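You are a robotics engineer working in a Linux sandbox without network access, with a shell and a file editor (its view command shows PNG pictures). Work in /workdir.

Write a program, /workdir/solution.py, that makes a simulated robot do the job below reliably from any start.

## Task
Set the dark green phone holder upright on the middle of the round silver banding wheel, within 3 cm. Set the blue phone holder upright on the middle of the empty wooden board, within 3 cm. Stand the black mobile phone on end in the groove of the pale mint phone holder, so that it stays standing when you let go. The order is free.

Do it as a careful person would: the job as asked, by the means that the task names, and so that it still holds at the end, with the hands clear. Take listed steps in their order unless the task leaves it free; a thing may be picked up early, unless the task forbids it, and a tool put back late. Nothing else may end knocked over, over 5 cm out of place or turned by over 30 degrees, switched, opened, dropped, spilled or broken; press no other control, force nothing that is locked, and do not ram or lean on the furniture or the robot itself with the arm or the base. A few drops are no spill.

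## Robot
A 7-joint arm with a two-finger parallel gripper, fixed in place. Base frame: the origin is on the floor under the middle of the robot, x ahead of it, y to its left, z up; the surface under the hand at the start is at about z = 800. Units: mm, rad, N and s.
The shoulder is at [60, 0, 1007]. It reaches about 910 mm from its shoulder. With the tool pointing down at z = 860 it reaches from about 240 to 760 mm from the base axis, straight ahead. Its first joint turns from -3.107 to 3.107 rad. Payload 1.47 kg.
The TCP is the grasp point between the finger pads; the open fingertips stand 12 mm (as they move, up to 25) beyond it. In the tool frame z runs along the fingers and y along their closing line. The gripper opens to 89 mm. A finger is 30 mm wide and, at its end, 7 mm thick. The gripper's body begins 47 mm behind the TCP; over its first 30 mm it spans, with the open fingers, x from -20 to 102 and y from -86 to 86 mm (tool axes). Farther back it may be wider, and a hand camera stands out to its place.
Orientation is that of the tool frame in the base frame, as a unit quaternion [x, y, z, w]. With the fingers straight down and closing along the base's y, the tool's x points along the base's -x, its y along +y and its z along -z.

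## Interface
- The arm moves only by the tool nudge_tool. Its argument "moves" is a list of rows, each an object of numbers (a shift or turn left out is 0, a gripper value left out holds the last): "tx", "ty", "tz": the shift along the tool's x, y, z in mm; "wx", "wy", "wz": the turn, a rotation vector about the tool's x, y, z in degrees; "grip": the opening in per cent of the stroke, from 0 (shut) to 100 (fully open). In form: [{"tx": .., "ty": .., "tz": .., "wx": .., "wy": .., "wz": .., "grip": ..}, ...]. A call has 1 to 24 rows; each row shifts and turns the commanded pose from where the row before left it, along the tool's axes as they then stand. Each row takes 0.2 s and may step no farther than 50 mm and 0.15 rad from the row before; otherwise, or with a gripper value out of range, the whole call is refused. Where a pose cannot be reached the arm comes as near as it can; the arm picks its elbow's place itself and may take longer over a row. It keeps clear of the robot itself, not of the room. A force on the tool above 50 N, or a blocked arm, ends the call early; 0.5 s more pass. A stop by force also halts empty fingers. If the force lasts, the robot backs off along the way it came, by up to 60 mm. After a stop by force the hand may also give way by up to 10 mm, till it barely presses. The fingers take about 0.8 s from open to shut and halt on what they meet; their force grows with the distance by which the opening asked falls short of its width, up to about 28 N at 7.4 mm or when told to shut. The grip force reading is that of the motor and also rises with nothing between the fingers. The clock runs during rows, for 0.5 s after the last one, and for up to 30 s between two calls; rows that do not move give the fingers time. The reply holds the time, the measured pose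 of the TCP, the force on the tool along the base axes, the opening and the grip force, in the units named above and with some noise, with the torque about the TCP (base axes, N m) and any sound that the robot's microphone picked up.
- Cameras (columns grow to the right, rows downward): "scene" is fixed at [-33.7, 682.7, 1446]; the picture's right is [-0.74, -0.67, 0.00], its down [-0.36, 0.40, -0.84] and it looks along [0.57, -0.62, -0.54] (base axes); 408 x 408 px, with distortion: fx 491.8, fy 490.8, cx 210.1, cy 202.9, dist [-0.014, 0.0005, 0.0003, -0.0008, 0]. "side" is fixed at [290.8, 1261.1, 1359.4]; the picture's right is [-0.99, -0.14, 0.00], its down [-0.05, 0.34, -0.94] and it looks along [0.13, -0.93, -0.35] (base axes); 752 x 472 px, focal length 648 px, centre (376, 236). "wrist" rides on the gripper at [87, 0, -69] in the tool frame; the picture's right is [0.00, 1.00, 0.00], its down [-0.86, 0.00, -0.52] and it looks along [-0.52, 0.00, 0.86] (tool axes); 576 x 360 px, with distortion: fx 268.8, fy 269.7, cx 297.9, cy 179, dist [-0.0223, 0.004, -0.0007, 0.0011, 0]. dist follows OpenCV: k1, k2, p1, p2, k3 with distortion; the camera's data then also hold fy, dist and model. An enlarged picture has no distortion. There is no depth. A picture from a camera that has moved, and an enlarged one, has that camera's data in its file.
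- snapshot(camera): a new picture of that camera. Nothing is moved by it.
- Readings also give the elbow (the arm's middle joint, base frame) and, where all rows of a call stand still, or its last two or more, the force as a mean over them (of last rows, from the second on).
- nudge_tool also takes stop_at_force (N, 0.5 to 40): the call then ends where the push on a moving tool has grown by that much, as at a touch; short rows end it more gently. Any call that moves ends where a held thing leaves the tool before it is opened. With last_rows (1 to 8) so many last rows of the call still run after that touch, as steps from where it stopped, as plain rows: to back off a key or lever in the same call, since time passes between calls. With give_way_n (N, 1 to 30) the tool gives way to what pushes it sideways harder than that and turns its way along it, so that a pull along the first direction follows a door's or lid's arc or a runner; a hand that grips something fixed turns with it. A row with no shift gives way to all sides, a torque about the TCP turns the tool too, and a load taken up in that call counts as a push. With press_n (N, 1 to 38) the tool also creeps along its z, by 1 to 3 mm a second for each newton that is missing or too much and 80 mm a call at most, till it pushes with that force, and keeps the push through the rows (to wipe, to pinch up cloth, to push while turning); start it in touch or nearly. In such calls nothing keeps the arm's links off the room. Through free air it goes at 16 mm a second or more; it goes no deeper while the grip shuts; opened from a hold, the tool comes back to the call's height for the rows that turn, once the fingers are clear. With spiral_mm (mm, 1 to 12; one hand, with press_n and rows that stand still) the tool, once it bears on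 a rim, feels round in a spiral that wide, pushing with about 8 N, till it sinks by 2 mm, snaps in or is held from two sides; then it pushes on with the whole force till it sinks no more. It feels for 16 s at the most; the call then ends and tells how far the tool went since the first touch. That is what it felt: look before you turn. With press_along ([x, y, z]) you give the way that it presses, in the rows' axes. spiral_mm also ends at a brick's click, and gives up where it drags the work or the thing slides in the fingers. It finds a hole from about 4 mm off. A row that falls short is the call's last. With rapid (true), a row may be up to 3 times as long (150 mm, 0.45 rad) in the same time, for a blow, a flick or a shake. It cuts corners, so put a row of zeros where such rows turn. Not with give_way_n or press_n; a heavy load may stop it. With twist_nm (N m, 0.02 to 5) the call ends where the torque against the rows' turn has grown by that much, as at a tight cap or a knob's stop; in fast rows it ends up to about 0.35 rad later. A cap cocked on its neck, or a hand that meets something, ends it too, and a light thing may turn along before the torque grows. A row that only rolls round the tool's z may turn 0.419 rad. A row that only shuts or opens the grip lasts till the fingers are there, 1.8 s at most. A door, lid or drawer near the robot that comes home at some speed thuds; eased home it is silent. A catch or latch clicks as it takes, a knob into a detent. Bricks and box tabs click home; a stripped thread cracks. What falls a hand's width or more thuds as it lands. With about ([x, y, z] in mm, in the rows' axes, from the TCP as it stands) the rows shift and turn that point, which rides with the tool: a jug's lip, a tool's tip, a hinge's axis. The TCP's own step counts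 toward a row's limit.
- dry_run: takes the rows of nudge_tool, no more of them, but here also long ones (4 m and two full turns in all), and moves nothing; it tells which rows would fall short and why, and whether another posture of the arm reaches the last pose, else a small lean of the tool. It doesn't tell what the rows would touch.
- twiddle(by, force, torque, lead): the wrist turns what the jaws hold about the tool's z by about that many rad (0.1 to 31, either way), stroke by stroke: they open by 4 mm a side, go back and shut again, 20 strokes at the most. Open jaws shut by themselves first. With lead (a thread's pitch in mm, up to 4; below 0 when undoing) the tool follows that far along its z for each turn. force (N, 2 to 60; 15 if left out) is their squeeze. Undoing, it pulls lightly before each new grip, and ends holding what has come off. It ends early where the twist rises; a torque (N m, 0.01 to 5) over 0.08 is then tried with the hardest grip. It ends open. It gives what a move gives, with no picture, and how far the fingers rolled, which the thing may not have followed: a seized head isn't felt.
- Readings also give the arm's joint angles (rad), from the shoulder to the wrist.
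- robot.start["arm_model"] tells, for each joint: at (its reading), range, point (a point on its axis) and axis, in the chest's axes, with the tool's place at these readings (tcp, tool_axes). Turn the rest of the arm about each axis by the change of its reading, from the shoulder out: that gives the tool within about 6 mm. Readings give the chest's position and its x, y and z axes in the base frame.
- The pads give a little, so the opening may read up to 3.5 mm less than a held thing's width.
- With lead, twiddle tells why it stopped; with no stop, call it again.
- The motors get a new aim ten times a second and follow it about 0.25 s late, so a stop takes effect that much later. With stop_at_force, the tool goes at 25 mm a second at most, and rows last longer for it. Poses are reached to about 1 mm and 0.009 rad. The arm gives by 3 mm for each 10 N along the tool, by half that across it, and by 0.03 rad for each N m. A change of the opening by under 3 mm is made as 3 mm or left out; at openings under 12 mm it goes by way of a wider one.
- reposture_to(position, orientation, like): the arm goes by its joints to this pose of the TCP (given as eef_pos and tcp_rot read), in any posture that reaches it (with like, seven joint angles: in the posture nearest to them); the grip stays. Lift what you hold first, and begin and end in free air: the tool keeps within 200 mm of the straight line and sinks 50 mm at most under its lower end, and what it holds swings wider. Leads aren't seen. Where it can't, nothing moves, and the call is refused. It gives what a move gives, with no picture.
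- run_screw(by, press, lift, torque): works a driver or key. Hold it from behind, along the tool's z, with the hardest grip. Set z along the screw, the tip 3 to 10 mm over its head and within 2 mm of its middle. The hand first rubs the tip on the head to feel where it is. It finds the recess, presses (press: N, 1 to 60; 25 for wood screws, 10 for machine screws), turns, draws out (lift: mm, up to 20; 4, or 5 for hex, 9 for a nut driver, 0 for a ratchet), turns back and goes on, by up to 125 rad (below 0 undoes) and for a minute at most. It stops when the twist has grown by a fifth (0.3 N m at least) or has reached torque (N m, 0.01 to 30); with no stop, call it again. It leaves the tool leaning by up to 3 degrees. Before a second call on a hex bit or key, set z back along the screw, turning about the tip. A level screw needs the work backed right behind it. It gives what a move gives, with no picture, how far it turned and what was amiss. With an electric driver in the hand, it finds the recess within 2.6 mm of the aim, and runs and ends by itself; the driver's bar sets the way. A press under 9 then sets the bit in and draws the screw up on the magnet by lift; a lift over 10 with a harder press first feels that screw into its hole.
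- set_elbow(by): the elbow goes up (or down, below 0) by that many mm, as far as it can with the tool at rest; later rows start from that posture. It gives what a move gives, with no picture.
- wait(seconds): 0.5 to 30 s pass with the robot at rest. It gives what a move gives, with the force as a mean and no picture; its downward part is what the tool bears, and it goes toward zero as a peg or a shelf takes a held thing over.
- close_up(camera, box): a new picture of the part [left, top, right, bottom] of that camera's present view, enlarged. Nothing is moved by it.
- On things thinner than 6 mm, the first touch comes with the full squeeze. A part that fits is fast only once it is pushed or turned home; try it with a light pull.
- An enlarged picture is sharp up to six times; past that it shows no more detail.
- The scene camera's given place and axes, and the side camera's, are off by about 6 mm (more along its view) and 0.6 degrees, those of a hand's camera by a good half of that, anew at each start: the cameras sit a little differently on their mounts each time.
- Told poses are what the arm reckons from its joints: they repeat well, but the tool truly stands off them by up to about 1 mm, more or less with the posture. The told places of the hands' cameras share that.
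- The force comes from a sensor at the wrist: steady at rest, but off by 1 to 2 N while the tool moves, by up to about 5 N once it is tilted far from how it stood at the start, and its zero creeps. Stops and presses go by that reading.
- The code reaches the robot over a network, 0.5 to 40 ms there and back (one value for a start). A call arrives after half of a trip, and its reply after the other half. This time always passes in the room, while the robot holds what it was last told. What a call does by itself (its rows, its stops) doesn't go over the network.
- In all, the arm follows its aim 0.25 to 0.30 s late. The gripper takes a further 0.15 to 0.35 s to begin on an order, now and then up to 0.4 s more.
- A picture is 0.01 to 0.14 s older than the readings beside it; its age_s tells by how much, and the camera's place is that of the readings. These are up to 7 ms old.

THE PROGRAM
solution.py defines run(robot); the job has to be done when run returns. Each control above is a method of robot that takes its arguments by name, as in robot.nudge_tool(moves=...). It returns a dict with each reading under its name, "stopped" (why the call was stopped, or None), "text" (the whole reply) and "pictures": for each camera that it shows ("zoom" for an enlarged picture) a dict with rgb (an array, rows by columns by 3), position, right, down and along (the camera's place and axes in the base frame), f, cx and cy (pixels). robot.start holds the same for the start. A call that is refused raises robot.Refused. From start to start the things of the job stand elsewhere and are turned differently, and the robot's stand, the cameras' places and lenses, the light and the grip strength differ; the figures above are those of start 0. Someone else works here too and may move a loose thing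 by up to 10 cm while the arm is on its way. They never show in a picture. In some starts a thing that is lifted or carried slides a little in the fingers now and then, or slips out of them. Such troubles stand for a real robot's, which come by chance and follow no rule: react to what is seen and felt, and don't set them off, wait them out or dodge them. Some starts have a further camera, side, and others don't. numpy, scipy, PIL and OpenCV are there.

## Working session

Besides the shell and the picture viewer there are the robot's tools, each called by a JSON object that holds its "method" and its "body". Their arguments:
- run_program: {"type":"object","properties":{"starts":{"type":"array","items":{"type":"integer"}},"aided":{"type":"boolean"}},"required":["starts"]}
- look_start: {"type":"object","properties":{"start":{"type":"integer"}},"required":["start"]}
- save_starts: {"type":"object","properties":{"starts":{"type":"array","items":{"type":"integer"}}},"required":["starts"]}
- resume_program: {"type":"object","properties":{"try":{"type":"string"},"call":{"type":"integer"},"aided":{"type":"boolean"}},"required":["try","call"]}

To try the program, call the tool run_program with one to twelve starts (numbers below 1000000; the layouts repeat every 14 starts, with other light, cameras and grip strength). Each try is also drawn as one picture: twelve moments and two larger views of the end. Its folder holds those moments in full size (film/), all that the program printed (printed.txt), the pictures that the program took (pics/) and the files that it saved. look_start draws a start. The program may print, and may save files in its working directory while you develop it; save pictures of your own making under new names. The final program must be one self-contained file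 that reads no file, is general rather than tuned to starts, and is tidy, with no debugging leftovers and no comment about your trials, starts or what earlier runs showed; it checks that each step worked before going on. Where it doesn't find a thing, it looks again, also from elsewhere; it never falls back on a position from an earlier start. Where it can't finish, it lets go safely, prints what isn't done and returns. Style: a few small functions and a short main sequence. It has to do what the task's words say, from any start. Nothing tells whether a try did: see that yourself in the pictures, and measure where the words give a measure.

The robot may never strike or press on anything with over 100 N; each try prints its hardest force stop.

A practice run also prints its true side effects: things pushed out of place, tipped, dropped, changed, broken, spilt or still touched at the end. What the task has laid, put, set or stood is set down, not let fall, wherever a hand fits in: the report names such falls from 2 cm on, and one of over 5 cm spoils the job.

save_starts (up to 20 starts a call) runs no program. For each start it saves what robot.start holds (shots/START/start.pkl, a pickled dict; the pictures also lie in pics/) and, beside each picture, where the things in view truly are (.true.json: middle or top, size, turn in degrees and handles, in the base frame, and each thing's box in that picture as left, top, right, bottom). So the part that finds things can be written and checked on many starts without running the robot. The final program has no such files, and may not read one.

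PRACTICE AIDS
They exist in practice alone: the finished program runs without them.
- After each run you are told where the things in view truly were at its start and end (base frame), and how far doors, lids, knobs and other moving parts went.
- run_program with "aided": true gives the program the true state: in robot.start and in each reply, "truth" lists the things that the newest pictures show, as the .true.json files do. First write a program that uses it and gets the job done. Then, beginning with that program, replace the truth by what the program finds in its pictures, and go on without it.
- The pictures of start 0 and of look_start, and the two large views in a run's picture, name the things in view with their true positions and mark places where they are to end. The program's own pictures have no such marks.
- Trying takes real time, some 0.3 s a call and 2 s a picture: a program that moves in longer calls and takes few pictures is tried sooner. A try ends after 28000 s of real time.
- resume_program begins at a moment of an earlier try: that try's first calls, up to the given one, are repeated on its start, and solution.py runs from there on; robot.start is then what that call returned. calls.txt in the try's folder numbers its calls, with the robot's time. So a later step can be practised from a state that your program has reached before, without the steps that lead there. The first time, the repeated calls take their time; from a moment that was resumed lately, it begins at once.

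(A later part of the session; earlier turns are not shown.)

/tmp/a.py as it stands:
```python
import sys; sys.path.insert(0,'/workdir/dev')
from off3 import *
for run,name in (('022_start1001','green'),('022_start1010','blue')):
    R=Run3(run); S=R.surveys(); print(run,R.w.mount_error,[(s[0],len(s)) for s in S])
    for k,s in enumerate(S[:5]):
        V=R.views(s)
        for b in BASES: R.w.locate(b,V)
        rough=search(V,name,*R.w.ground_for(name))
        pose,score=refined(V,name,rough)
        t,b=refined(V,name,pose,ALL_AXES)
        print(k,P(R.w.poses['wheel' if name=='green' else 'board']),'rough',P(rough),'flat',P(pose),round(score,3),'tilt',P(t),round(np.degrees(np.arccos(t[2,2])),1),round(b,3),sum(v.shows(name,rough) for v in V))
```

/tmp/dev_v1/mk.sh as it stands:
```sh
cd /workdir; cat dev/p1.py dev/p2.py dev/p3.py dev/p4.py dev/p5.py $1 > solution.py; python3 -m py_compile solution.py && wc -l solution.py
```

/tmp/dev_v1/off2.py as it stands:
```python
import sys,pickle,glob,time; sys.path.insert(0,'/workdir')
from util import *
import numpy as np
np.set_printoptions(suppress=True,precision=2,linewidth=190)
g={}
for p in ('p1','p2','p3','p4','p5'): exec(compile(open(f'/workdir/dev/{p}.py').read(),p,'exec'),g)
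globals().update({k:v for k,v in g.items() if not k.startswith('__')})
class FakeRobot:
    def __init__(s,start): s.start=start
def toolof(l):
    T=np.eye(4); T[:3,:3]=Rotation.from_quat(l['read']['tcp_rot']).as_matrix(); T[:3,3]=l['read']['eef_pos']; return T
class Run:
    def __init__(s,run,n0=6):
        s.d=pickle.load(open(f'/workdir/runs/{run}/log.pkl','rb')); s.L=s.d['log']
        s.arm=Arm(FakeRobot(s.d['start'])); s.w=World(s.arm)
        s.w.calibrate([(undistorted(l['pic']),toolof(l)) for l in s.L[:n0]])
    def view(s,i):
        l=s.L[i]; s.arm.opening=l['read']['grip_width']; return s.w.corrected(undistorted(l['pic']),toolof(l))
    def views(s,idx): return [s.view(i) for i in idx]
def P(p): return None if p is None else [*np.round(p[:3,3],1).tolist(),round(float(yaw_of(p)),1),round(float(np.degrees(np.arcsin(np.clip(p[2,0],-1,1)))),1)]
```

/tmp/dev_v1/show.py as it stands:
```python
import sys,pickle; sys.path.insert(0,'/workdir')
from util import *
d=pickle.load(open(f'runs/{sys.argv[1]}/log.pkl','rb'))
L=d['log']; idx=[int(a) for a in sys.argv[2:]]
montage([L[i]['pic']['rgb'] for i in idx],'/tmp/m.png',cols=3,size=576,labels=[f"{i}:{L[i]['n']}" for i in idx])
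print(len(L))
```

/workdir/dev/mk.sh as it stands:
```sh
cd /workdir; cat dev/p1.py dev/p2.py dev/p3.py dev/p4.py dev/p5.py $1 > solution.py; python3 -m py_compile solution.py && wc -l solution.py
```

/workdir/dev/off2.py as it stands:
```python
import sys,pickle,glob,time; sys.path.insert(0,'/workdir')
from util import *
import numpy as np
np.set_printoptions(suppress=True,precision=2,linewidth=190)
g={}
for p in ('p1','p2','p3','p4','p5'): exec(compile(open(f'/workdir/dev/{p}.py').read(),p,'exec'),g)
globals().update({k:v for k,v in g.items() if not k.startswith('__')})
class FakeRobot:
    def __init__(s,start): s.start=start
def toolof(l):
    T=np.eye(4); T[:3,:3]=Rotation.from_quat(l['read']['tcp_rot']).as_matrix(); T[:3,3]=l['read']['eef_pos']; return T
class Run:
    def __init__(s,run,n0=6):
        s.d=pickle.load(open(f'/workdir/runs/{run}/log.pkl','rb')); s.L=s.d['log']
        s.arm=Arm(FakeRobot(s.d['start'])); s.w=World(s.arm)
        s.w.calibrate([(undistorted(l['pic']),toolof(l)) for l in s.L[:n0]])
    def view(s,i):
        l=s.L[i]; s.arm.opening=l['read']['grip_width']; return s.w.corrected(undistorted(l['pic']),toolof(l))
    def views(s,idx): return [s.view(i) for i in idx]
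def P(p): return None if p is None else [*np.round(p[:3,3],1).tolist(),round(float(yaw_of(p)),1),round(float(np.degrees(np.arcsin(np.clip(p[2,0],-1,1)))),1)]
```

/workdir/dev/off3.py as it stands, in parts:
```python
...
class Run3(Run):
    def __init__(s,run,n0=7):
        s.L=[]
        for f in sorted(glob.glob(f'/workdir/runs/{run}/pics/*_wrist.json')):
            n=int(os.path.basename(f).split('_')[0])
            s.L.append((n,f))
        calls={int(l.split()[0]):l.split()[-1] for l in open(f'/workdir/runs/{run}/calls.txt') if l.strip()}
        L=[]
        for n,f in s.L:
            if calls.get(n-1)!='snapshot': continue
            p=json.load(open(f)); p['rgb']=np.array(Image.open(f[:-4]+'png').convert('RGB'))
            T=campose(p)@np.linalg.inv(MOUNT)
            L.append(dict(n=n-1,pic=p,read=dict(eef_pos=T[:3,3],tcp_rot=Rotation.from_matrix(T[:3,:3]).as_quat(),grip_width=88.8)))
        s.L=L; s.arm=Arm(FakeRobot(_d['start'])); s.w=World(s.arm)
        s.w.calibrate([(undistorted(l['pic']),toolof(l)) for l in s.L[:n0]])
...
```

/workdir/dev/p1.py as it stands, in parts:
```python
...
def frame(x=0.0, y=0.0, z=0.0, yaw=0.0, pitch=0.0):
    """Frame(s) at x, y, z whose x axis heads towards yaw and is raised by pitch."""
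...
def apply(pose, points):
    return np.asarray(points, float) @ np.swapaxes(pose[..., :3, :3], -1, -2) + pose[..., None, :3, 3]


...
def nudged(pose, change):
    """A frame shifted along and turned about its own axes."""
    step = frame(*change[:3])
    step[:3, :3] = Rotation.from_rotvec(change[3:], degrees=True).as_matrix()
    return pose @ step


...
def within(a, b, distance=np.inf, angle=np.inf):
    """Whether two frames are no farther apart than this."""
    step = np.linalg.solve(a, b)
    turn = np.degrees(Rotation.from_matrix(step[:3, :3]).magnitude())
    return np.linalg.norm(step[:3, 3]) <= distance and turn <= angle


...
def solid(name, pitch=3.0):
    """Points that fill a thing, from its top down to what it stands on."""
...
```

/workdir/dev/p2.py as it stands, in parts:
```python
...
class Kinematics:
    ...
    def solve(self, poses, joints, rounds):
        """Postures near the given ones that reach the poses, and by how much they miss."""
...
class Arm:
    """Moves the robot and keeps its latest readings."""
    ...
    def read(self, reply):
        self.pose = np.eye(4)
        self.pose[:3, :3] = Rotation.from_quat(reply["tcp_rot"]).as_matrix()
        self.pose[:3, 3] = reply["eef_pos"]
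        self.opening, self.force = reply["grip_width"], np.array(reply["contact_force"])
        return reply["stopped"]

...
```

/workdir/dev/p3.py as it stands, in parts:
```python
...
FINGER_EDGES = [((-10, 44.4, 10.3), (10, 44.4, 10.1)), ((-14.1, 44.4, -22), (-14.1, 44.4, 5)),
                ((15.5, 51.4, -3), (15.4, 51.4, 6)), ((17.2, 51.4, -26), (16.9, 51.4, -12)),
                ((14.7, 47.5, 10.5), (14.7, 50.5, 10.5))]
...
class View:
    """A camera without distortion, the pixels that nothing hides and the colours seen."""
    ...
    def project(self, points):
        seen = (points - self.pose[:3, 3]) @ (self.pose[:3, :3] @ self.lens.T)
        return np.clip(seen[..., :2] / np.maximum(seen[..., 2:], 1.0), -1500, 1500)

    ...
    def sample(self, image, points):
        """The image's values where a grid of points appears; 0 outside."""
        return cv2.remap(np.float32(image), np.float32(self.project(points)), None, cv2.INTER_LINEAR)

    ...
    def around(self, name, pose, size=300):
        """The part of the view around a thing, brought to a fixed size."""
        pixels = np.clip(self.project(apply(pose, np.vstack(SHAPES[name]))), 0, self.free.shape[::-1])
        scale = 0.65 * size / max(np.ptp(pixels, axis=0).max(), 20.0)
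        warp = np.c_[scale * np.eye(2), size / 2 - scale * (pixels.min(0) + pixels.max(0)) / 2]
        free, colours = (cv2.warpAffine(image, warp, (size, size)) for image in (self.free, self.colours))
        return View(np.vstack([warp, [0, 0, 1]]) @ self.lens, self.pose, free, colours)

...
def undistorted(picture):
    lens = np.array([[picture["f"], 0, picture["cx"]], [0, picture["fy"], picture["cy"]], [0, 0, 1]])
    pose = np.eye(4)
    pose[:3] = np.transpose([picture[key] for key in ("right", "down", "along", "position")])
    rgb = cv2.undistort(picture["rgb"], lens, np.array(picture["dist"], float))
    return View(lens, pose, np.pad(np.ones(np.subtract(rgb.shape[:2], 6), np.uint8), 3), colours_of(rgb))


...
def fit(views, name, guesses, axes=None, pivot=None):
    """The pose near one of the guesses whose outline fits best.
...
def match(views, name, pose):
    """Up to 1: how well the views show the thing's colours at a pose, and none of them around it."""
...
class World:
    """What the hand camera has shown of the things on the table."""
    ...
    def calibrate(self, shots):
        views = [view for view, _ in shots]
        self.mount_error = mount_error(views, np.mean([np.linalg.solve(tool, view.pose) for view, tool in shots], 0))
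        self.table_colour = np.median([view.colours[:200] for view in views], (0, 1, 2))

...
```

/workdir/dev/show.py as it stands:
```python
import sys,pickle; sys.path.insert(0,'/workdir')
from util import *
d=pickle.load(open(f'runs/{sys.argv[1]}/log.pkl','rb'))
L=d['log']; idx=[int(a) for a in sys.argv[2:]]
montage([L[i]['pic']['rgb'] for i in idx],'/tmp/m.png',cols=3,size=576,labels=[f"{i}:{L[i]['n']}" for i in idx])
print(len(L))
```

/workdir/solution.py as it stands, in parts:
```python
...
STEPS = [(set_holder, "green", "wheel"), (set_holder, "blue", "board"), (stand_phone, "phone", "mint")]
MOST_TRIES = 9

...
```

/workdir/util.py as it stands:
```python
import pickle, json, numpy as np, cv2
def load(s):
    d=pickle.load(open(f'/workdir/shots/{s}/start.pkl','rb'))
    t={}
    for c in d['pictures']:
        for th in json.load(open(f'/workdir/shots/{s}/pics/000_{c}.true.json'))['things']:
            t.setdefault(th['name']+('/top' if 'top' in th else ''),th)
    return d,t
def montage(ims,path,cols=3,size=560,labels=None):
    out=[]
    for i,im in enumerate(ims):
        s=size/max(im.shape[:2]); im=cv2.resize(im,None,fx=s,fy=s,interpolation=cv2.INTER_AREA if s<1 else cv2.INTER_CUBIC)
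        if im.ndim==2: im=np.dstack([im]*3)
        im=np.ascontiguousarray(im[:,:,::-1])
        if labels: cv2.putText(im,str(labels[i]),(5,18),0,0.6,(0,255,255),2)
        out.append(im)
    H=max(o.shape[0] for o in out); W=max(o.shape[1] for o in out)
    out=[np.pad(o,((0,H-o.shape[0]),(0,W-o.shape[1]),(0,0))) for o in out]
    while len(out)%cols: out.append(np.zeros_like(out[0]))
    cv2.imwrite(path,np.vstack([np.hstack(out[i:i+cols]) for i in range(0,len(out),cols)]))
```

```bash
cd /workdir; grep -c snapshot runs/022_start1001/calls.txt; ls runs/022_start1001/pics | grep -c wrist.json; python3 - <<'EOF'
s=open('dev/off3.py').read()
s=s.replace("            if calls.get(n-1)!='snapshot': continue\n","            if n==0: continue\n")
open('dev/off3.py','w').write(s)
EOF
python3 /tmp/a.py
```

```text
85
86
022_start1001 [ 2.18 -1.33 -1.64 -0.06  1.54  0.14] [(0, 7), (15, 8), (25, 8), (41, 8), (60, 8), (77, 8)]
0 [644.2, -172.9, 800.0, 0.0, 0.0] rough [704.0, 40.0, 800.0, 150.0, 0.0] flat [706.2, 38.3, 800.0, -24.6, 0.0] 0.705 tilt [705.3, 39.7, 805.4, -25.1, 0.0] 0.4 0.702 3
1 [644.8, -172.8, 800.0, 0.0, 0.0] rough [640.0, -172.0, 860.0, 157.5, 0.0] flat [636.0, -185.3, 860.0, -24.1, 0.0] 0.653 tilt [636.8, -175.7, 866.0, 152.3, 14.3] 15.7 0.707 4
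2 [644.7, -172.8, 800.0, 0.0, 0.0] rough [628.0, -204.0, 860.0, 142.5, 0.0] flat [620.0, -215.2, 860.0, -33.8, 0.0] 0.665 tilt [620.4, -215.1, 861.1, -33.6, 1.3] 1.3 0.667 3
3 [644.7, -172.5, 800.0, 0.0, 0.0] rough [640.0, -168.0, 860.0, 82.5, 0.0] flat [640.5, -173.0, 860.0, 78.7, 0.0] 0.562 tilt [640.0, -180.1, 859.3, 78.6, -5.7] 11.2 0.566 4
4 [644.8, -172.8, 800.0, 0.0, 0.0] rough [636.0, -168.0, 860.0, 82.5, 0.0] flat [634.8, -180.4, 860.0, 81.3, 0.0] 0.534 tilt [639.6, -181.3, 859.1, 79.5, -6.1] 11.4 0.578 4
022_start1010 [-2.24  3.36 -6.01 -0.03 -0.62  0.05] [(0, 7), (15, 8), (32, 8), (46, 8), (60, 8), (76, 8), (90, 8), (104, 8), (118, 8), (132, 8), (146, 8), (160, 8)]
0 [315.7, 62.0, 800.0, 96.6, 0.0] rough [692.0, 248.0, 800.0, 90.0, 0.0] flat [694.6, 249.2, 800.0, 3.8, 0.0] 0.903 tilt [694.6, 248.8, 801.9, 3.8, 0.8] 1.2 0.901 4
1 [315.2, 62.0, 800.0, 96.6, 0.0] rough [692.0, 248.0, 800.0, 90.0, 0.0] flat [694.6, 249.2, 800.0, 4.1, 0.0] 0.905 tilt [694.2, 249.0, 801.4, 4.0, -0.2] 0.6 0.903 5
2 [315.7, 61.8, 800.0, 96.6, 0.0] rough [320.0, 56.0, 812.0, 157.5, 0.0] flat [319.2, 57.5, 812.0, -117.3, 0.0] 0.745 tilt [324.1, 54.5, 820.2, -118.0, -0.9] 8.1 0.78 3
3 [315.6, 61.9, 800.0, 96.7, 0.0] rough [320.0, 60.0, 812.0, 157.5, 0.0] flat [317.0, 62.7, 812.0, -117.5, 0.0] 0.752 tilt [322.1, 58.7, 819.2, -117.3, 1.9] 8.5 0.785 3
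4 [316.0, 61.7, 800.0, 96.5, 0.0] rough [320.0, 60.0, 812.0, 157.5, 0.0] flat [317.2, 61.5, 812.0, -117.8, 0.0] 0.755 tilt [321.6, 58.4, 818.4, -117.1, 1.5] 6.4 0.78 3
```

```bash
cd /workdir; grep -H "LEANS" runs/*/events.txt | grep -v "locate phone" | cut -c1-150; echo; grep -H "LEANS" runs/*/events.txt | grep "locate phone" | grep -v " 87[0-9]\.\| 88[0-9]\." | cut -c1-150; echo; grep -H "locate \(green\|blue\) [0-9]\+ .*\]  " runs/*/events.txt | awk '{d=$NF-$(NF-1); if (d>0.005) print d, $0}' | sort -n | tail -20 | cut -c1-160; cat dev/truemount.py; cat dev/drop.py
```

```text
runs/020_start12/events.txt:85 112.7 locate green 8 [703.2, 22.4, 821.4, 10.3, 1.1] LEANS 0.61 0.86
runs/020_start26/events.txt:73 96.5 locate green 8 [649.5, 34.9, 821.6, 1.6, 38.6] LEANS 0.81 0.86
runs/021_start264/events.txt:77 115.7 locate blue 8 [473.7, 77.3, 807.8, -0.1, -16.7] LEANS 0.81 0.85
runs/021_start264/events.txt:134 201.2 locate blue 8 [473.8, 77.2, 807.4, 0.0, -16.2] LEANS 0.81 0.85


0.01 runs/021_start264/events.txt:191 297.2 locate green 8 [638.9, -168.9, 860.0, -4.1, 0.0]  0.82 0.83
0.01 runs/021_start264/events.txt:23 27.3 locate blue 7 [696.0, 68.2, 800.0, -0.1, 0.0]  0.88 0.89
0.01 runs/021_start273/events.txt:215 311.0 locate green 8 [640.4, -170.5, 860.0, -24.5, 0.0]  0.82 0.83
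0.01 runs/021_start273/events.txt:23 24.3 locate blue 7 [819.2, 212.4, 800.0, 162.8, 0.0]  0.91 0.92
0.01 runs/021_start273/events.txt:80 109.7 locate blue 8 [819.4, 212.1, 800.0, 162.8, 0.0]  0.91 0.92
0.02 runs/021_start235/events.txt:225 316.7 locate blue 8 [378.0, -103.9, 812.0, -100.9, 0.0]  0.84 0.86
0.02 runs/021_start238/events.txt:260 369.9 locate blue 8 [343.1, 81.0, 812.0, 132.0, 0.0]  0.84 0.86
0.02 runs/021_start24/events.txt:146 203.5 locate blue 8 [326.8, -257.4, 812.0, -27.4, 0.0]  0.84 0.86
0.02 runs/021_start24/events.txt:146 203.5 locate green 8 [641.7, -372.9, 860.0, -113.2, 0.0]  0.69 0.71
0.02 runs/021_start24/events.txt:196 278.0 locate blue 8 [327.3, -257.4, 812.0, -28.3, 0.0]  0.85 0.87
0.02 runs/021_start24/events.txt:23 23.0 locate blue 7 [809.3, 225.6, 800.0, -88.4, 0.0]  0.89 0.91
0.02 runs/021_start273/events.txt:147 210.1 locate blue 8 [329.0, -94.6, 812.0, -76.4, 0.0]  0.82 0.84
0.02 runs/021_start273/events.txt:215 311.0 locate blue 8 [328.8, -94.5, 812.0, -76.3, 0.0]  0.82 0.84
0.02 runs/021_start277/events.txt:23 24.2 locate green 7 [595.6, 438.3, 800.0, 74.4, 0.0]  0.75 0.77
0.03 runs/020_start10/events.txt:148 211.0 locate blue 8 [804.3, 225.1, 800.0, -88.4, 0.0]  0.87 0.9
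0.03 runs/020_start10/events.txt:23 23.6 locate blue 7 [804.7, 225.6, 800.0, -88.6, 0.0]  0.88 0.91
0.03 runs/021_start24/events.txt:261 377.1 locate blue 8 [327.4, -257.5, 812.0, -27.8, 0.0]  0.84 0.87
0.04 runs/020_start10/events.txt:74 97.5 locate blue 8 [804.3, 225.3, 800.0, -88.7, 0.0]  0.87 0.91
0.04 runs/021_start277/events.txt:153 221.8 locate blue 8 [376.7, -105.0, 812.0, -100.1, 0.0]  0.79 0.83
0.05 runs/021_start277/events.txt:227 331.2 locate blue 8 [376.8, -105.0, 812.0, -100.2, 0.0]  0.78 0.83
import sys; sys.path.insert(0,'/workdir/dev')
from off import *
g=build('p1','p2','p3a'); globals().update(g)
out={}
for r in RUNS:
    L,V,mount=prep(g,r); obs=[]
    for i,(l,v) in enumerate(zip(L,V)):
        if l['read']['grip_width']<88: continue
        for k,t in truths(l['truth']).items():
            if k in('lime','board') or t.get('tilt',0): continue
            tp=tpose(g,k,t); pts=apply(tp,solid(k,20.))
            if v.sample(v.free,pts[None]).mean()<0.97: continue
            cut=[v.around(pts)]
            Q=fit(cut,k,[tp],[0,1] if k=='wheel' else [0,1,5])
            if match(cut,k,Q)<0.6 or apart(Q,tp)[0]>12: continue
            h={'wheel':58,'phone':9}.get(k,19)
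            c=apply(np.linalg.inv(v.pose),apply(Q,[[0,0,h]]))[0]
            obs.append((undistorted(l['pic']).pose,c[:2]/c[2],apply(tp,[[0,0,h]])[0],k,c[2]))
    def res(m):
        o=[]
        for pose,uv,P,k,z in obs:
            c=apply(np.linalg.inv(nudged(pose,m)),[P])[0]; o+=list((c[:2]-uv*c[2])/(0.4+z/600))
        return np.r_[o,m[:3]/3.5,m[3:]/0.35]
    f=least_squares(res,mount,loss='soft_l1'); out[r]=(f.x,obs)
    print(r,len(obs),'true',f.x,'finger',mount,'rms',np.std(f.fun).round(2), np.sqrt(np.diag(np.linalg.inv(f.jac.T@f.jac))),flush=True)
pickle.dump(out,open('/tmp/truemount.pkl','wb'))

# forced drop (practice only)
_CASES={}
_carry=Load.carry; _dropped=[False]
def _cy(s,poses):
    k=_CASE[1]
    if _dropped[0] or len(poses)<20: return _carry(s,poses)
    _dropped[0]=True
    if callable(k): k=k(s,poses)
    _carry(s,poses[:k+1]); print('dropping at',k,_p(s.pose()))
    s.arm.grip(OPEN); s.arm.rest(); raise Setback('dropped')
Load.carry=_cy
_run2=run
def run(robot):
    global _CASE,STEPS,MOST_TRIES
    import os
    n=int(os.getcwd().split('start')[-1]) if 'start' in os.getcwd() else None
    _CASE=_CASES[n]; STEPS=[s for s in STEPS if s[1]==_CASE[0]]; MOST_TRIES=_CASE[2]
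    _run2(robot)
```

```bash
cd /workdir; cp solution.py dev/solution_v2.py; sh dev/mk.sh dev/harness.py; sed -i 's/^MOST_TRIES = 9/MOST_TRIES = 2/' solution.py; grep -n "^MOST_TRIES" solution.py
```

```text
1090 solution.py
1001:MOST_TRIES = 2
```

{"method": "run_program", "body": {"starts": [1001,1010], "aided": true}}

```text
start 1001: the program ran to its end; ended at 211 s after 153 calls; force stops 0; side effects: none; picture: runs/023_start1001/film.png
truly, at the start (base frame, mm): dark green phone holder middle [700.0, 42.0, 817.0], turned -25.0 degrees; banding wheel top top [640.0, -170.0, 860.0], turned -90.0 degrees; blue phone holder middle [818.0, 212.0, 818.0], turned 163.0 degrees; ware board top [327.0, -93.0, 812.0], turned -115.0 degrees; mobile phone middle [591.0, 294.0, 805.0], turned 46.0 degrees; mint phone holder groove top [430.0, 350.0, 806.0], turned -90.0 degrees; needle tool middle [561.0, 21.0, 805.0], turned -138.0 degrees; banding wheel middle [640.0, -170.0, 854.0], turned to 0.0 degrees (shut 0.0, open 360.0); banding wheel base middle [640.0, -170.0, 820.0], turned -90.0 degrees; ware board middle [327.0, -93.0, 806.0], turned -115.0 degrees; black glaze brush middle [814.0, -75.0, 806.0], turned -87.0 degrees; bisque phone holder middle [500.0, -349.0, 818.0], turned -10.0 degrees; volume down button middle [547.0, 283.0, 806.0], slid to -0.0 (shut 0.0, open 1.0); damp clay phone holder middle [639.0, -351.0, 819.0], turned 10.0 degrees; volume up button middle [535.0, 294.0, 806.0], slid to -0.0 (shut 0.0, open 1.0); red glaze brush middle [859.0, -70.0, 806.0], turned -82.0 degrees
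truly, at the end (base frame, mm): dark green phone holder middle [641.0, -174.0, 877.0], turned -25.0 degrees; banding wheel top top [640.0, -170.0, 860.0], turned -91.0 degrees; blue phone holder middle [818.0, 212.0, 818.0], turned 163.0 degrees; ware board top [327.0, -93.0, 812.0], turned -115.0 degrees; mobile phone middle [591.0, 294.0, 805.0], turned 46.0 degrees; mint phone holder groove top [430.0, 350.0, 806.0], turned -90.0 degrees; needle tool middle [561.0, 21.0, 805.0], turned -138.0 degrees; lime green phone holder middle [775.0, 325.0, 820.0], turned -171.0 degrees; mint phone holder middle [430.0, 358.0, 820.0], turned -90.0 degrees; banding wheel middle [640.0, -170.0, 854.0], turned to -0.7 degrees (shut 0.0, open 360.0); lime glaze jar lid middle [965.0, 220.0, 889.0], turned -90.0 degrees; mint glaze jar lid middle [973.0, 105.0, 889.0], turned -96.0 degrees; black glaze brush middle [814.0, -75.0, 806.0], turned -87.0 degrees; banding wheel base middle [640.0, -170.0, 820.0], turned -90.0 degrees
truly, parts that move: banding wheel turns from 0 (shut) to 360 (open) degrees: 0 at the start, -1.4 to 0.1 on the way, -0.7 at the end; volume down button slides from 0 (shut) to 1 (open) mm: -0 at the start, -0 to -0 on the way, -0 at the end; volume up button slides from 0 (shut) to 1 (open) mm: -0 at the start, -0 to -0 on the way, -0 at the end; kiln door latch turns from 0 (shut) to 90 (open) degrees: -0 at the start, -0 to -0 on the way, -0 at the end
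Setback: the dark green holder has not come to rest where it should
Not done: the dark green holder is not on the banding wheel.
Not done: the blue holder is not on the empty board.
Not done: the phone is not on the mint holder.

start 1010: the program ran to its end; ended at 381 s after 260 calls; force stops 0; side effects: none; picture: runs/023_start1010/film.png
truly, at the start (base frame, mm): dark green phone holder middle [734.0, 132.0, 817.0], turned 74.0 degrees; banding wheel top top [640.0, -120.0, 860.0], turned -90.0 degrees; blue phone holder middle [695.0, 249.0, 818.0], turned 4.0 degrees; ware board top [316.0, 61.0, 812.0], turned -84.0 degrees; mobile phone middle [586.0, 305.0, 806.0], turned -3.0 degrees; mint phone holder groove top [430.0, 400.0, 806.0], turned -90.0 degrees; ware board middle [316.0, 61.0, 806.0], turned -84.0 degrees; needle tool middle [561.0, 71.0, 805.0], turned -138.0 degrees; banding wheel middle [640.0, -120.0, 854.0], turned to 0.0 degrees (shut 0.0, open 360.0); banding wheel base middle [640.0, -120.0, 820.0], turned -90.0 degrees; mint phone holder middle [430.0, 408.0, 820.0], turned -90.0 degrees
truly, at the end (base frame, mm): dark green phone holder middle [641.0, -121.0, 877.0], turned 74.0 degrees; banding wheel top top [640.0, -120.0, 860.0], turned -90.0 degrees; blue phone holder middle [316.0, 60.0, 830.0], turned -115.0 degrees; ware board top [316.0, 61.0, 812.0], turned -84.0 degrees; mobile phone middle [430.0, 427.0, 878.0], turned 0.0 degrees; mint phone holder groove top [430.0, 400.0, 806.0], turned -90.0 degrees; needle tool middle [561.0, 71.0, 805.0], turned -138.0 degrees; banding wheel middle [640.0, -120.0, 854.0], turned to -0.2 degrees (shut 0.0, open 360.0); lime green phone holder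 middle [775.0, 375.0, 820.0], turned -171.0 degrees; black glaze brush middle [814.0, -25.0, 806.0], turned -87.0 degrees; banding wheel base middle [640.0, -120.0, 820.0], turned -90.0 degrees; mint glaze jar lid middle [973.0, 155.0, 889.0], turned -96.0 degrees; lime glaze jar lid middle [965.0, 270.0, 889.0], turned -90.0 degrees; red glaze brush middle [859.0, -20.0, 806.0], turned -82.0 degrees; mint phone holder middle [430.0, 408.0, 820.0], turned -90.0 degrees; ware board middle [316.0, 61.0, 806.0], turned -84.0 degrees
truly, parts that move: banding wheel turns from 0 (shut) to 360 (open) degrees: 0 at the start, -0.2 to 0 on the way, -0.2 at the end; kiln door latch turns from 0 (shut) to 90 (open) degrees: -0 at the start, -0 to -0 on the way, -0 at the end; kiln power switch turns from -12 (shut) to 12 (open) degrees: -12 at the start, -12 to -12 on the way, -12 at the end; phone side button slides from 0 (shut) to 1 (open) mm: -0 at the start, -0 to -0 on the way, -0 at the end; volume down button slides from 0 (shut) to 1 (open) mm: -0 at the start, -0 to -0 on the way, -0 at the end; volume up button slides from 0 (shut) to 1 (open) mm: -0 at the start, -0 to -0 on the way, -0 at the end
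Not done: the blue holder is not on the empty board.
```

```bash
cd /workdir; cut -c1-150 runs/023_start1001/events.txt | grep -v "lime\|mint\|phone"; echo; grep "blue\|board" runs/023_start1010/events.txt | cut -c1-150; cat dev/off.py; python3 dev/show.py 023_start1001 0 1 2 3 5 6
```

```text
23 26.2 locate wheel 7 [643.7, -173.0, 800.0, 0.0, 0.0] 0.89
23 26.2 locate board 7 [329.1, -96.9, 800.0, 64.7, 0.0] 0.84
23 26.2 locate green 7 [705.6, 39.1, 800.0, -25.3, 0.0]  0.72 0.72
23 26.2 locate blue 7 [818.2, 206.8, 811.4, 160.1, -4.3] LEANS 0.77 0.81
23 26.2 plan green at [-16.0, 0.0, 21.0] head 0 tilt 0 turn 0 lift 90 cpu 2.2
27 44.9 locate green 1 [697.5, 40.0, 800.0, -24.2, 0.0] 0.85
27 44.9 plan green at [-16.0, 0.0, 21.0] head 0 tilt 0 turn 0 lift 90 cpu 1.9
32 52.0 locate green 1 [697.4, 40.0, 800.0, -24.0, 0.0] 0.86
36 55.2 locate green 1 [698.7, 40.5, 800.0, -24.5, 0.0] 0.83
43 64.5 check green [698.3, 40.0, 888.9, -24.7, 1.3] slide [-0.8, 1.0] 1.0 0.81 73.3 27.7 Fz -1.1
46 68.6 check green [670.1, -77.0, 887.5, -24.4, 4.8] slide [-0.9, 5.2] 5.9 0.83 73.3 27.9 Fz -1.3
49 72.3 check green [643.0, -173.5, 893.0, -24.4, -1.3] slide [-0.7, 4.7] 4.7 0.85 73.3 27.7 Fz -0.9
51 73.5 check green [643.1, -173.5, 893.2, -24.4, -0.7] slide [-0.8, 4.7] 5.4 0.86 73.3 27.9 Fz -1.0
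51 73.5 confirm wheel [643.7, -173.0, 800.0, 0.0, 0.0] [637.8, -171.5, 800.0, 0.0, 0.0] 0.9
56 80.7 check green [637.7, -171.7, 860.9, -24.4, -2.9] slide [-0.7, 3.1] 2.3 0.85 73.3 27.4 Fz 0.3
84 110.8 locate wheel 8 [644.3, -172.7, 800.0, 0.0, 0.0] 0.62
84 110.8 locate board 8 [329.4, -95.6, 800.0, 64.2, 0.0] 0.84
84 110.8 locate green 8 [636.4, -176.9, 864.7, 151.1, 13.4] LEANS 0.67 0.73
84 110.8 locate blue 8 [825.0, 211.6, 800.0, 162.9, 0.0]  0.78 0.79
84 110.8 plan green at [-14.0, -0.0, 35.0] head 180 tilt 12 turn 0 lift 34 cpu 1.4
88 131.4 locate green 1 [633.1, -176.4, 864.7, 154.9, 13.4] 0.85
92 135.5 locate green 1 [637.0, -177.0, 864.7, 155.2, 13.4] 0.75
101 146.1 check green [636.0, -177.6, 895.4, 157.7, 1.9] slide [-7.9, -0.1] 12.0 0.77 75.7 27.9 Fz -1.3
105 153.3 check green [643.4, -171.1, 898.0, 155.5, -0.3] slide [-8.0, 0.3] 12.1 0.77 75.7 27.5 Fz -1.3
107 154.5 check green [644.0, -171.4, 898.6, 155.5, -1.0] slide [-7.8, -0.4] 12.8 0.77 75.7 27.9 Fz -1.2
107 154.5 confirm wheel [644.3, -172.7, 800.0, 0.0, 0.0] [637.4, -172.2, 800.0, 0.0, 0.0] 0.97
113 161.3 check green [636.4, -171.9, 868.5, 151.3, 1.4] slide [-7.1, -1.4] 11.6 0.76 75.3 28.2 Fz -0.2
113 161.3 SETBACK the dark green holder has not come to rest where it should
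118 170.6 check green [636.0, -178.0, 899.1, 155.0, 13.7] slide [-8.1, -0.3] 11.4 0.79 75.3 27.7 Fz -1.4
124 179.3 check green [636.5, -177.0, 866.2, 155.7, 11.4] slide [-9.4, 0.4] 13.3 0.71 75.3 27.6 Fz -0.2
153 210.8 locate wheel 8 [644.1, -172.2, 800.0, 0.0, 0.0] 0.62
153 210.8 locate board 8 [330.2, -95.2, 800.0, 64.9, 0.0] 0.83
153 210.8 locate green 8 [638.7, -178.3, 865.1, 150.5, 10.9] LEANS 0.67 0.72
153 210.8 locate blue 8 [825.3, 211.4, 800.0, 163.7, 0.0]  0.78 0.79

23 24.2 locate board 7 [315.8, 61.5, 800.0, 96.7, 0.0] 0.97
23 24.2 locate blue 7 [694.3, 249.0, 800.0, 4.1, 0.0]  0.9 0.9
84 109.2 locate board 8 [315.4, 61.7, 800.0, 96.6, 0.0] 0.96
84 109.2 locate blue 8 [694.3, 249.0, 800.0, 4.3, 0.0]  0.9 0.89
84 109.2 plan blue at [-12.0, 0.0, 23.0] head 0 tilt 12 turn -120 lift 34 cpu 8.6
88 135.0 locate blue 1 [696.0, 249.5, 800.0, 4.2, 0.0] 0.96
92 138.1 locate blue 1 [695.9, 249.1, 800.0, 4.1, 0.0] 0.96
98 145.4 check blue [695.0, 248.3, 835.8, 4.2, 1.9] slide [-0.7, -1.6] 1.9 0.86 74.4 27.8 Fz -1.6
101 148.6 check blue [603.0, 202.0, 833.1, -25.6, 6.4] slide [-2.6, 2.2] 7.9 0.91 74.4 27.7 Fz -1.6
104 152.0 check blue [504.5, 156.8, 841.7, -55.7, -6.7] slide [-1.0, -1.0] 1.4 0.91 74.4 28.0 Fz -1.6
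107 155.3 check blue [409.7, 109.7, 840.9, -86.0, 0.1] slide [-1.3, -0.8] 1.4 0.87 74.4 27.6 Fz -1.4
110 158.6 check blue [316.1, 62.7, 843.9, -116.1, -0.3] slide [-2.2, -0.7] 1.0 0.9 74.4 27.6 Fz -1.6
112 159.8 check blue [315.9, 62.2, 844.2, -116.1, 0.2] slide [-1.9, -0.8] 1.5 0.9 74.4 27.8 Fz -1.5
112 159.8 confirm board [315.4, 61.7, 800.0, 96.6, 0.0] [318.6, 59.4, 800.0, 96.3, 0.0] 0.88
118 167.7 check blue [318.6, 58.7, 812.4, -116.1, 2.0] slide [-2.5, -0.6] 3.2 0.89 74.4 28.1 Fz 0.0
146 200.6 locate board 8 [315.2, 61.9, 800.0, 96.6, 0.0] 0.84
146 200.6 locate blue 8 [318.3, 60.3, 812.0, -116.9, 0.0]  0.74 0.76
207 291.2 locate board 8 [315.5, 61.6, 800.0, 96.7, 0.0] 0.84
207 291.2 locate blue 8 [322.2, 57.0, 818.9, -116.1, 1.2] LEANS 0.75 0.78
207 291.2 plan blue at [-12.0, 0.0, 23.0] head 0 tilt 12 turn 0 lift 34 cpu 14.3
211 320.7 locate blue 1 [320.8, 55.4, 818.9, -117.5, 1.2] 0.83
215 323.8 locate blue 1 [320.1, 56.4, 818.9, -116.7, 1.2] 0.81
222 332.0 check blue [321.1, 56.4, 844.3, -116.8, 1.6] slide [-2.5, 8.0] 0.6 0.89 75.7 25.7 Fz -1.4
225 338.2 check blue [316.0, 61.0, 851.8, -116.5, -0.6] slide [-2.6, 8.4] 0.1 0.88 75.7 25.7 Fz -1.4
227 339.3 check blue [316.0, 61.0, 851.7, -116.5, -0.9] slide [-2.4, 8.5] 0.4 0.89 75.7 26.4 Fz -1.4
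227 339.3 confirm board [315.5, 61.6, 800.0, 96.7, 0.0] [318.0, 61.4, 800.0, 96.0, 0.0] 0.9
232 346.7 check blue [318.1, 61.0, 812.6, -117.0, 1.4] slide [-3.3, 10.4] 0.8 0.89 74.8 24.0 Fz 0.8
260 380.7 locate board 8 [315.5, 62.3, 800.0, 96.7, 0.0] 0.84
260 380.7 locate blue 8 [320.0, 58.7, 818.7, -115.7, 2.5] LEANS 0.75 0.79
import sys,pickle,glob,time; sys.path.insert(0,'/workdir')
from util import *
import numpy as np
np.set_printoptions(suppress=True,precision=2,linewidth=190)
NAMES={'green':'dark green phone holder','blue':'blue phone holder','phone':'mobile phone','board':'ware board','wheel':'banding wheel base','mint':'mint phone holder','lime':'lime green phone holder'}
RUNS=['004_start0']+[f'005_start{i}' for i in range(1,13)]
def build(*parts):
    g={}
    for p in parts: exec(compile(open(f'/workdir/dev/{p}.py').read(),p,'exec'),g)
    return g
def getlog(run): return pickle.load(open(f'/workdir/runs/{run}/log.pkl','rb'))
def truths(tr):
    T={t['name']:t for t in tr if 'centre' in t}
    return {k:T[n] for k,n in NAMES.items() if n in T}
def toolof(l):
    from scipy.spatial.transform import Rotation
    T=np.eye(4); T[:3,:3]=Rotation.from_quat(l['read']['tcp_rot']).as_matrix(); T[:3,3]=l['read']['eef_pos']; return T
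def wristlog(run): return [l for l in getlog(run)['log'] if l['kw']=={'camera':'wrist'}]
def prep(g,run):
    L=wristlog(run); R=[g['undistorted'](l['pic']) for l in L]; tools=[toolof(l) for l in L]
    mount=g['mount_error'](R[:6],tools[:6]); tab=np.median([v.colours[:200] for v in R[:6]],(0,1,2))
    return L,[g['corrected'](v,mount,tab,t,l['read']['grip_width']) for v,t,l in zip(R,tools,L)],mount
def tpose(g,k,t): return g['frame'](*t['centre'][:2],t['foot_top_z'][0],t['yaw']+(90 if k=='phone' else 0))
39
```

View /tmp/m.png

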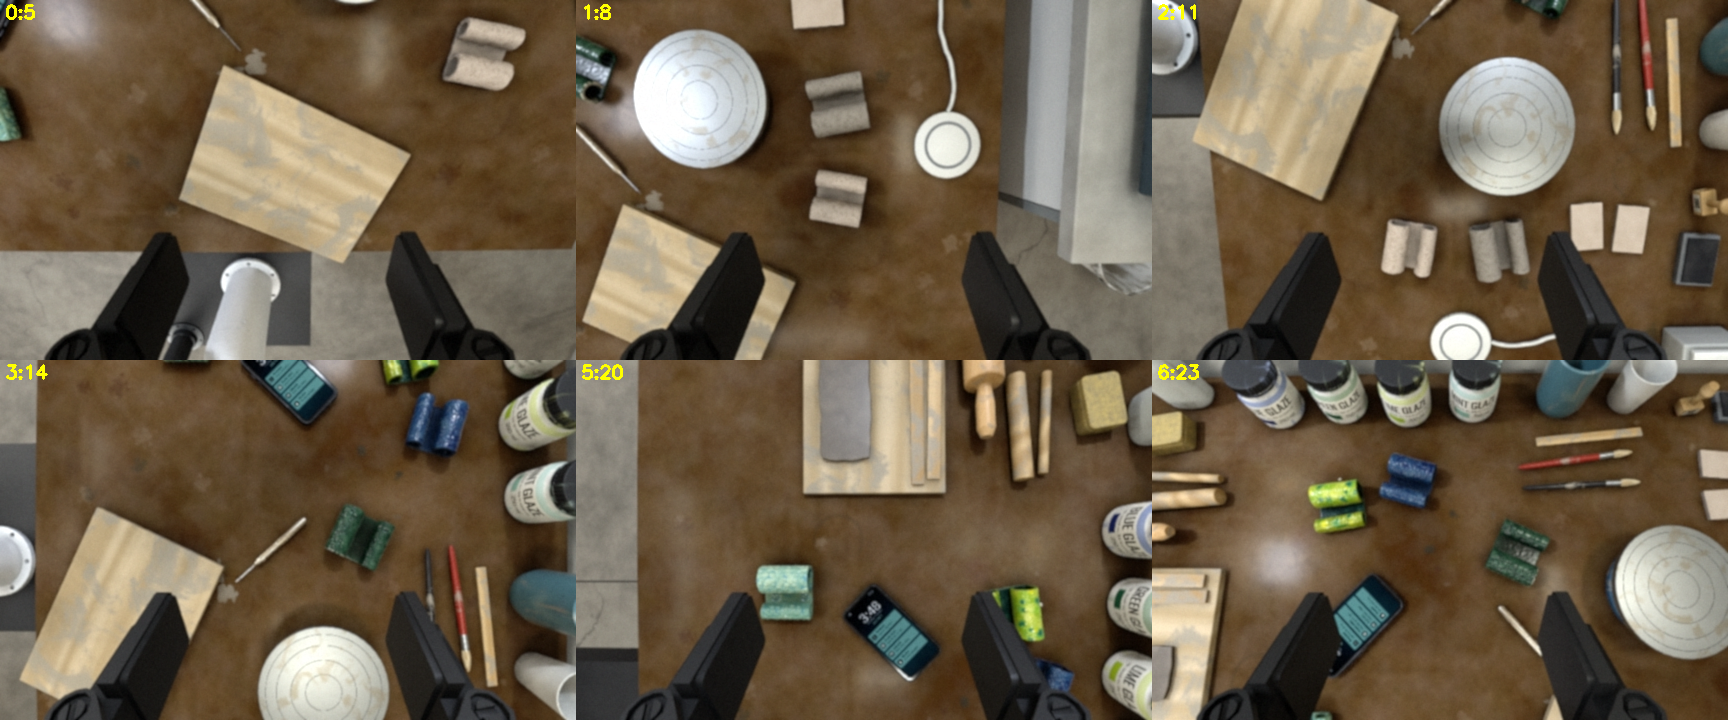

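```bash
cd /workdir; cat > dev/tm2.py <<'EOF'
import sys; sys.path.insert(0,'/workdir/dev')
from off2 import *
NAMES={'green':'dark green phone holder','blue':'blue phone holder','phone':'mobile phone','board':'ware board','wheel':'banding wheel base','mint':'mint phone holder','lime':'lime green phone holder'}
def truths(tr):
    T={t['name']:t for t in tr if 'centre' in t}
    return {k:T[n] for k,n in NAMES.items() if n in T}
def tpose(k,t): return frame(*t['centre'][:2],t['foot_top_z'][0],t['yaw']+(90 if k=='phone' else 0))
def truemount(R):
    obs=[]
    for i,l in enumerate(R.L):
        if l['read']['grip_width']<88 or not l['truth']: continue
        v=R.view(i)
        for k,t in truths(l['truth']).items():
            if k in('lime',) or t.get('tilt',0): continue
            tp=tpose(k,t); pts=apply(tp,solid(k,20.))
            if v.sample(v.free,pts[None]).mean()<0.97: continue
            cut=[v.around(k,tp)]
            Q=fit(cut,k,[tp])
            if match(cut,k,Q)<0.6 or not within(Q,tp,18): continue
            h={'wheel':58,'phone':9,'board':12}.get(k,19)
            c=apply(np.linalg.inv(v.pose),apply(Q,[[0,0,h]]))[0]
            obs.append((undistorted(l['pic']).pose,c[:2]/c[2],apply(tp,[[0,0,h]])[0],k,c[2]))
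    def res(m):
        o=[]
        for pose,uv,P_,k,z in obs:
            c=apply(np.linalg.inv(nudged(pose,m)),[P_])[0]; o+=list((c[:2]-uv*c[2])/(0.4+z/600))
        return np.r_[o,m[:3]/3.5,m[3:]/0.35]
    f=least_squares(res,R.w.mount_error,loss='soft_l1')
    return f,obs,res
if __name__=='__main__':
  for run in sys.argv[1:]:
    R=Run(run,7); f,obs,res=truemount(R)
    print(run,len(obs),'true',f.x,'finger',R.w.mount_error,'rms',np.std(f.fun[:-6]).round(2),'rms finger',np.std(res(R.w.mount_error)[:-6]).round(2),flush=True)
EOF
python3 dev/tm2.py 023_start1001 023_start1010; ls runs | sed 's/_start.*//' | uniq -c | tr '\n' ' '
```

```text
023_start1001 44 true [ 4.35 -1.37 -0.65  0.34  0.09  0.4 ] finger [ 2.69 -1.51 -1.44 -0.03  1.4   0.1 ] rms 1.27 rms finger 3.86
023_start1010 58 true [-3.99  3.84 -5.21  0.02 -0.26 -0.11] finger [-3.41  3.77 -5.98 -0.01 -0.52 -0.02] rms 0.94 rms finger 1.33
      2 006      12 007      12 008       7 010       8 011       6 016      12 017       6 018       6 019       3 020       8 021      12 022       2 023 
```

```bash
cd /workdir; cat > /tmp/f.py <<'EOF'
import sys; sys.path.insert(0,'/workdir/dev')
from off2 import *
ims=[]
for run,true in (('023_start1001',[4.35,-1.37,-0.65,0.34,0.09,0.4]),('023_start1010',[-3.99,3.84,-5.21,0.02,-0.26,-0.11])):
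    R=Run(run,7); shots=[(undistorted(l['pic']),toolof(l)) for l in R.L[:7]]
    views=[v for v,_ in shots]; given=np.mean([np.linalg.solve(t,v.pose) for v,t in shots],0)
    print(run,given[:3],views[0].lens, R.L[0]['pic']['dist'],[l['read']['grip_width'] for l in R.L[:7]])
    red = np.max([view.colours[..., 2] - view.colours[..., 0] for view in views], 0)
    red = cv2.resize(red, None, fx=3, fy=3, interpolation=cv2.INTER_CUBIC)
    thr=np.percentile(red[len(red) * 2 // 3:], [10, 50]); print(thr)
    im=np.dstack([np.uint8(np.clip((red-2.5)*90,0,255))]*3)
    c,_=cv2.findContours(np.uint8(red<thr.mean()),cv2.RETR_LIST,cv2.CHAIN_APPROX_NONE); cv2.drawContours(im,c,-1,(0,0,255),1)
    edges = np.vstack([np.linspace(a, b, 8) for a, b in FINGER_EDGES]); edges = np.vstack([edges, edges * [1, -1, 1]])
    for e,col in ((R.w.mount_error,(255,0,0)),(np.array(true),(0,255,0))):
        for p in 3*View(views[0].lens,nudged(given,e)).project(edges)+1: cv2.circle(im,tuple(np.int32(np.rint(p)).tolist()),2,col,-1)
    ims.append(im[640:,150:1600])
cv2.imwrite('/tmp/m.png',np.vstack(ims)[:,:,::-1])
EOF
python3 /tmp/f.py
```

```text
023_start1001 [[ -0.    -0.86  -0.52  86.28]
 [  1.     0.    -0.    -0.54]
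 [  0.    -0.52   0.86 -69.49]] [[268.8   0.  297.9]
 [  0.  269.7 179. ]
 [  0.    0.    1. ]] [-0.02  0.   -0.    0.    0.  ] [88.9, 88.9, 88.9, 88.9, 88.9, 88.9, 88.9]
[3.72 5.22]
023_start1010 [[  0.    -0.86  -0.52  86.66]
 [  1.     0.     0.     0.49]
 [ -0.    -0.52   0.86 -69.12]] [[268.8   0.  297.9]
 [  0.  269.7 179. ]
 [  0.    0.    1. ]] [-0.02  0.   -0.    0.    0.  ] [88.8, 88.8, 88.8, 88.8, 88.8, 88.8, 88.8]
[3.84 5.23]
```

View /tmp/m.png

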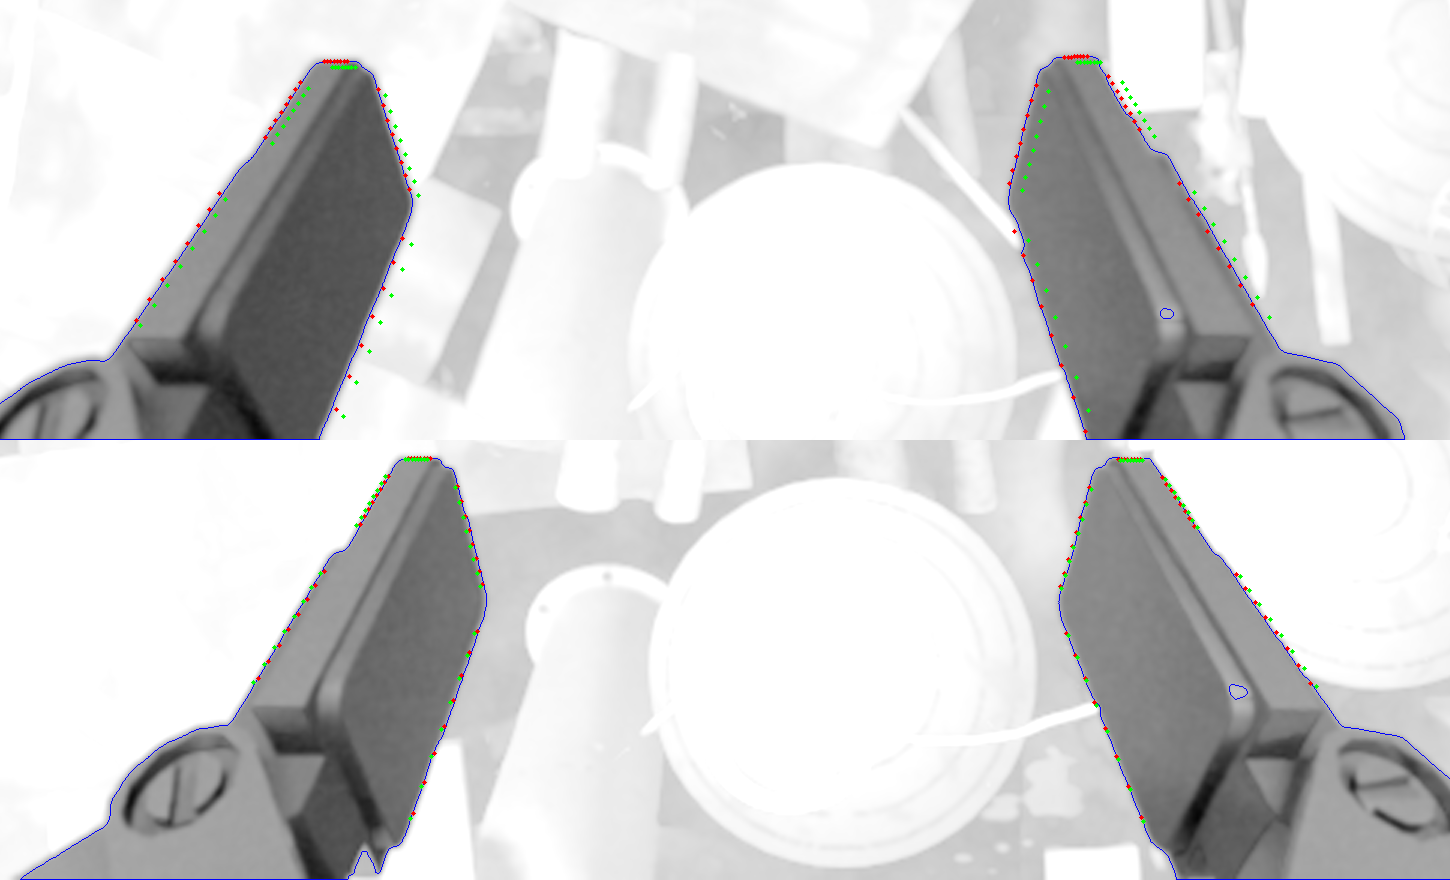

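```bash
cd /workdir; cat > /tmp/obs.py <<'EOF'
import sys; sys.path.insert(0,'/workdir/dev')
from tm2 import *
import os
from multiprocessing import Pool
def one(run):
    try:
        d=pickle.load(open(f'/workdir/runs/{run}/log.pkl','rb'))
    except Exception: return None
    L=[l for l in d['log'] if l['kw']=={'camera':'wrist'}]
    if not L or not L[0]['truth']: return None
    n0=0
    while n0<len(L) and abs(L[n0]['read']['eef_pos'][2]-1120)<25: n0+=1
    n0=min(n0,7)
    if n0<6: return None
    R=Run.__new__(Run); R.d=d; R.L=L; R.arm=Arm(FakeRobot(d['start'])); R.w=World(R.arm)
    shots=[(undistorted(l['pic']),toolof(l)) for l in L[:n0]]; R.w.calibrate(shots)
    obs=[]
    for i,l in enumerate(L[:45]):
        if l['read']['grip_width']<88 or not l['truth']: continue
        v=R.view(i)
        for k,t in truths(l['truth']).items():
            if t.get('tilt',0): continue
            tp=tpose(k,t); pts=apply(tp,solid(k,20.))
            share=v.sample(v.free,pts[None]).mean()
            if share<0.9: continue
            cut=[v.around(k,tp)]; Q=fit(cut,k,[tp]); sc=match(cut,k,Q)
            if sc<0.55 or not within(Q,tp,20): continue
            h={'wheel':58,'phone':9,'board':12}.get(k,19)
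            c=apply(np.linalg.inv(v.pose),apply(Q,[[0,0,h]]))[0]
            obs.append(dict(i=i,first=i<n0,pose=undistorted(l['pic']).pose,uv=c[:2]/c[2],true=apply(tp,[[0,0,h]])[0],name=k,z=c[2],share=share,score=sc))
    views=[v for v,_ in shots]; given=np.mean([np.linalg.solve(t,v.pose) for v,t in shots],0)
    red = np.max([view.colours[..., 2] - view.colours[..., 0] for view in views], 0)
    return dict(run=run,n0=n0,obs=obs,given=given,lens=views[0].lens,red=red,cur=R.w.mount_error)
runs={}
for d in sorted(os.listdir('/workdir/runs')):
    if 'start' in d and d[:3] in('004','005','016','018','019','020','023','009','012','013','014','015'): runs.setdefault(d.split('start')[1],[]).append(d)
todo=[v[0] for v in runs.values()]
print(todo)
with Pool(2) as p: res=[r for r in p.map(one,todo) if r]
pickle.dump(res,open('/tmp/obs.pkl','wb')); print([(r['run'],len(r['obs'])) for r in res])
EOF
time python3 /tmp/obs.py; ls runs | head -40 | tr '\n' ' '
```

```text
['016_start1', '016_start13', '016_start2', '016_start4', '016_start6', '016_start9', '018_start12', '018_start18', '019_start5', '019_start7', '019_start8', '020_start10', '020_start26', '023_start1001', '023_start1010']
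[('016_start1', 40), ('016_start13', 26), ('016_start2', 45), ('016_start4', 59), ('016_start6', 54), ('016_start9', 48), ('018_start12', 46), ('018_start18', 53), ('019_start5', 44), ('019_start7', 42), ('019_start8', 73), ('020_start10', 55), ('020_start26', 50), ('023_start1001', 58), ('023_start1010', 57)]
006_start0 006_start7 007_start1 007_start10 007_start11 007_start12 007_start13 007_start2 007_start3 007_start4 007_start5 007_start6 007_start8 007_start9 008_start14 008_start15 008_start16 008_start17 008_start18 008_start19 008_start20 008_start21 008_start22 008_start23 008_start24 008_start25 010_start0 010_start1 010_start2 010_start3 010_start4 010_start5 010_start6 011_start1 011_start10 011_start12 011_start13 011_start19 011_start2 011_start4 
real	0m56.234s
user	1m46.431s
sys	0m0.875s
```

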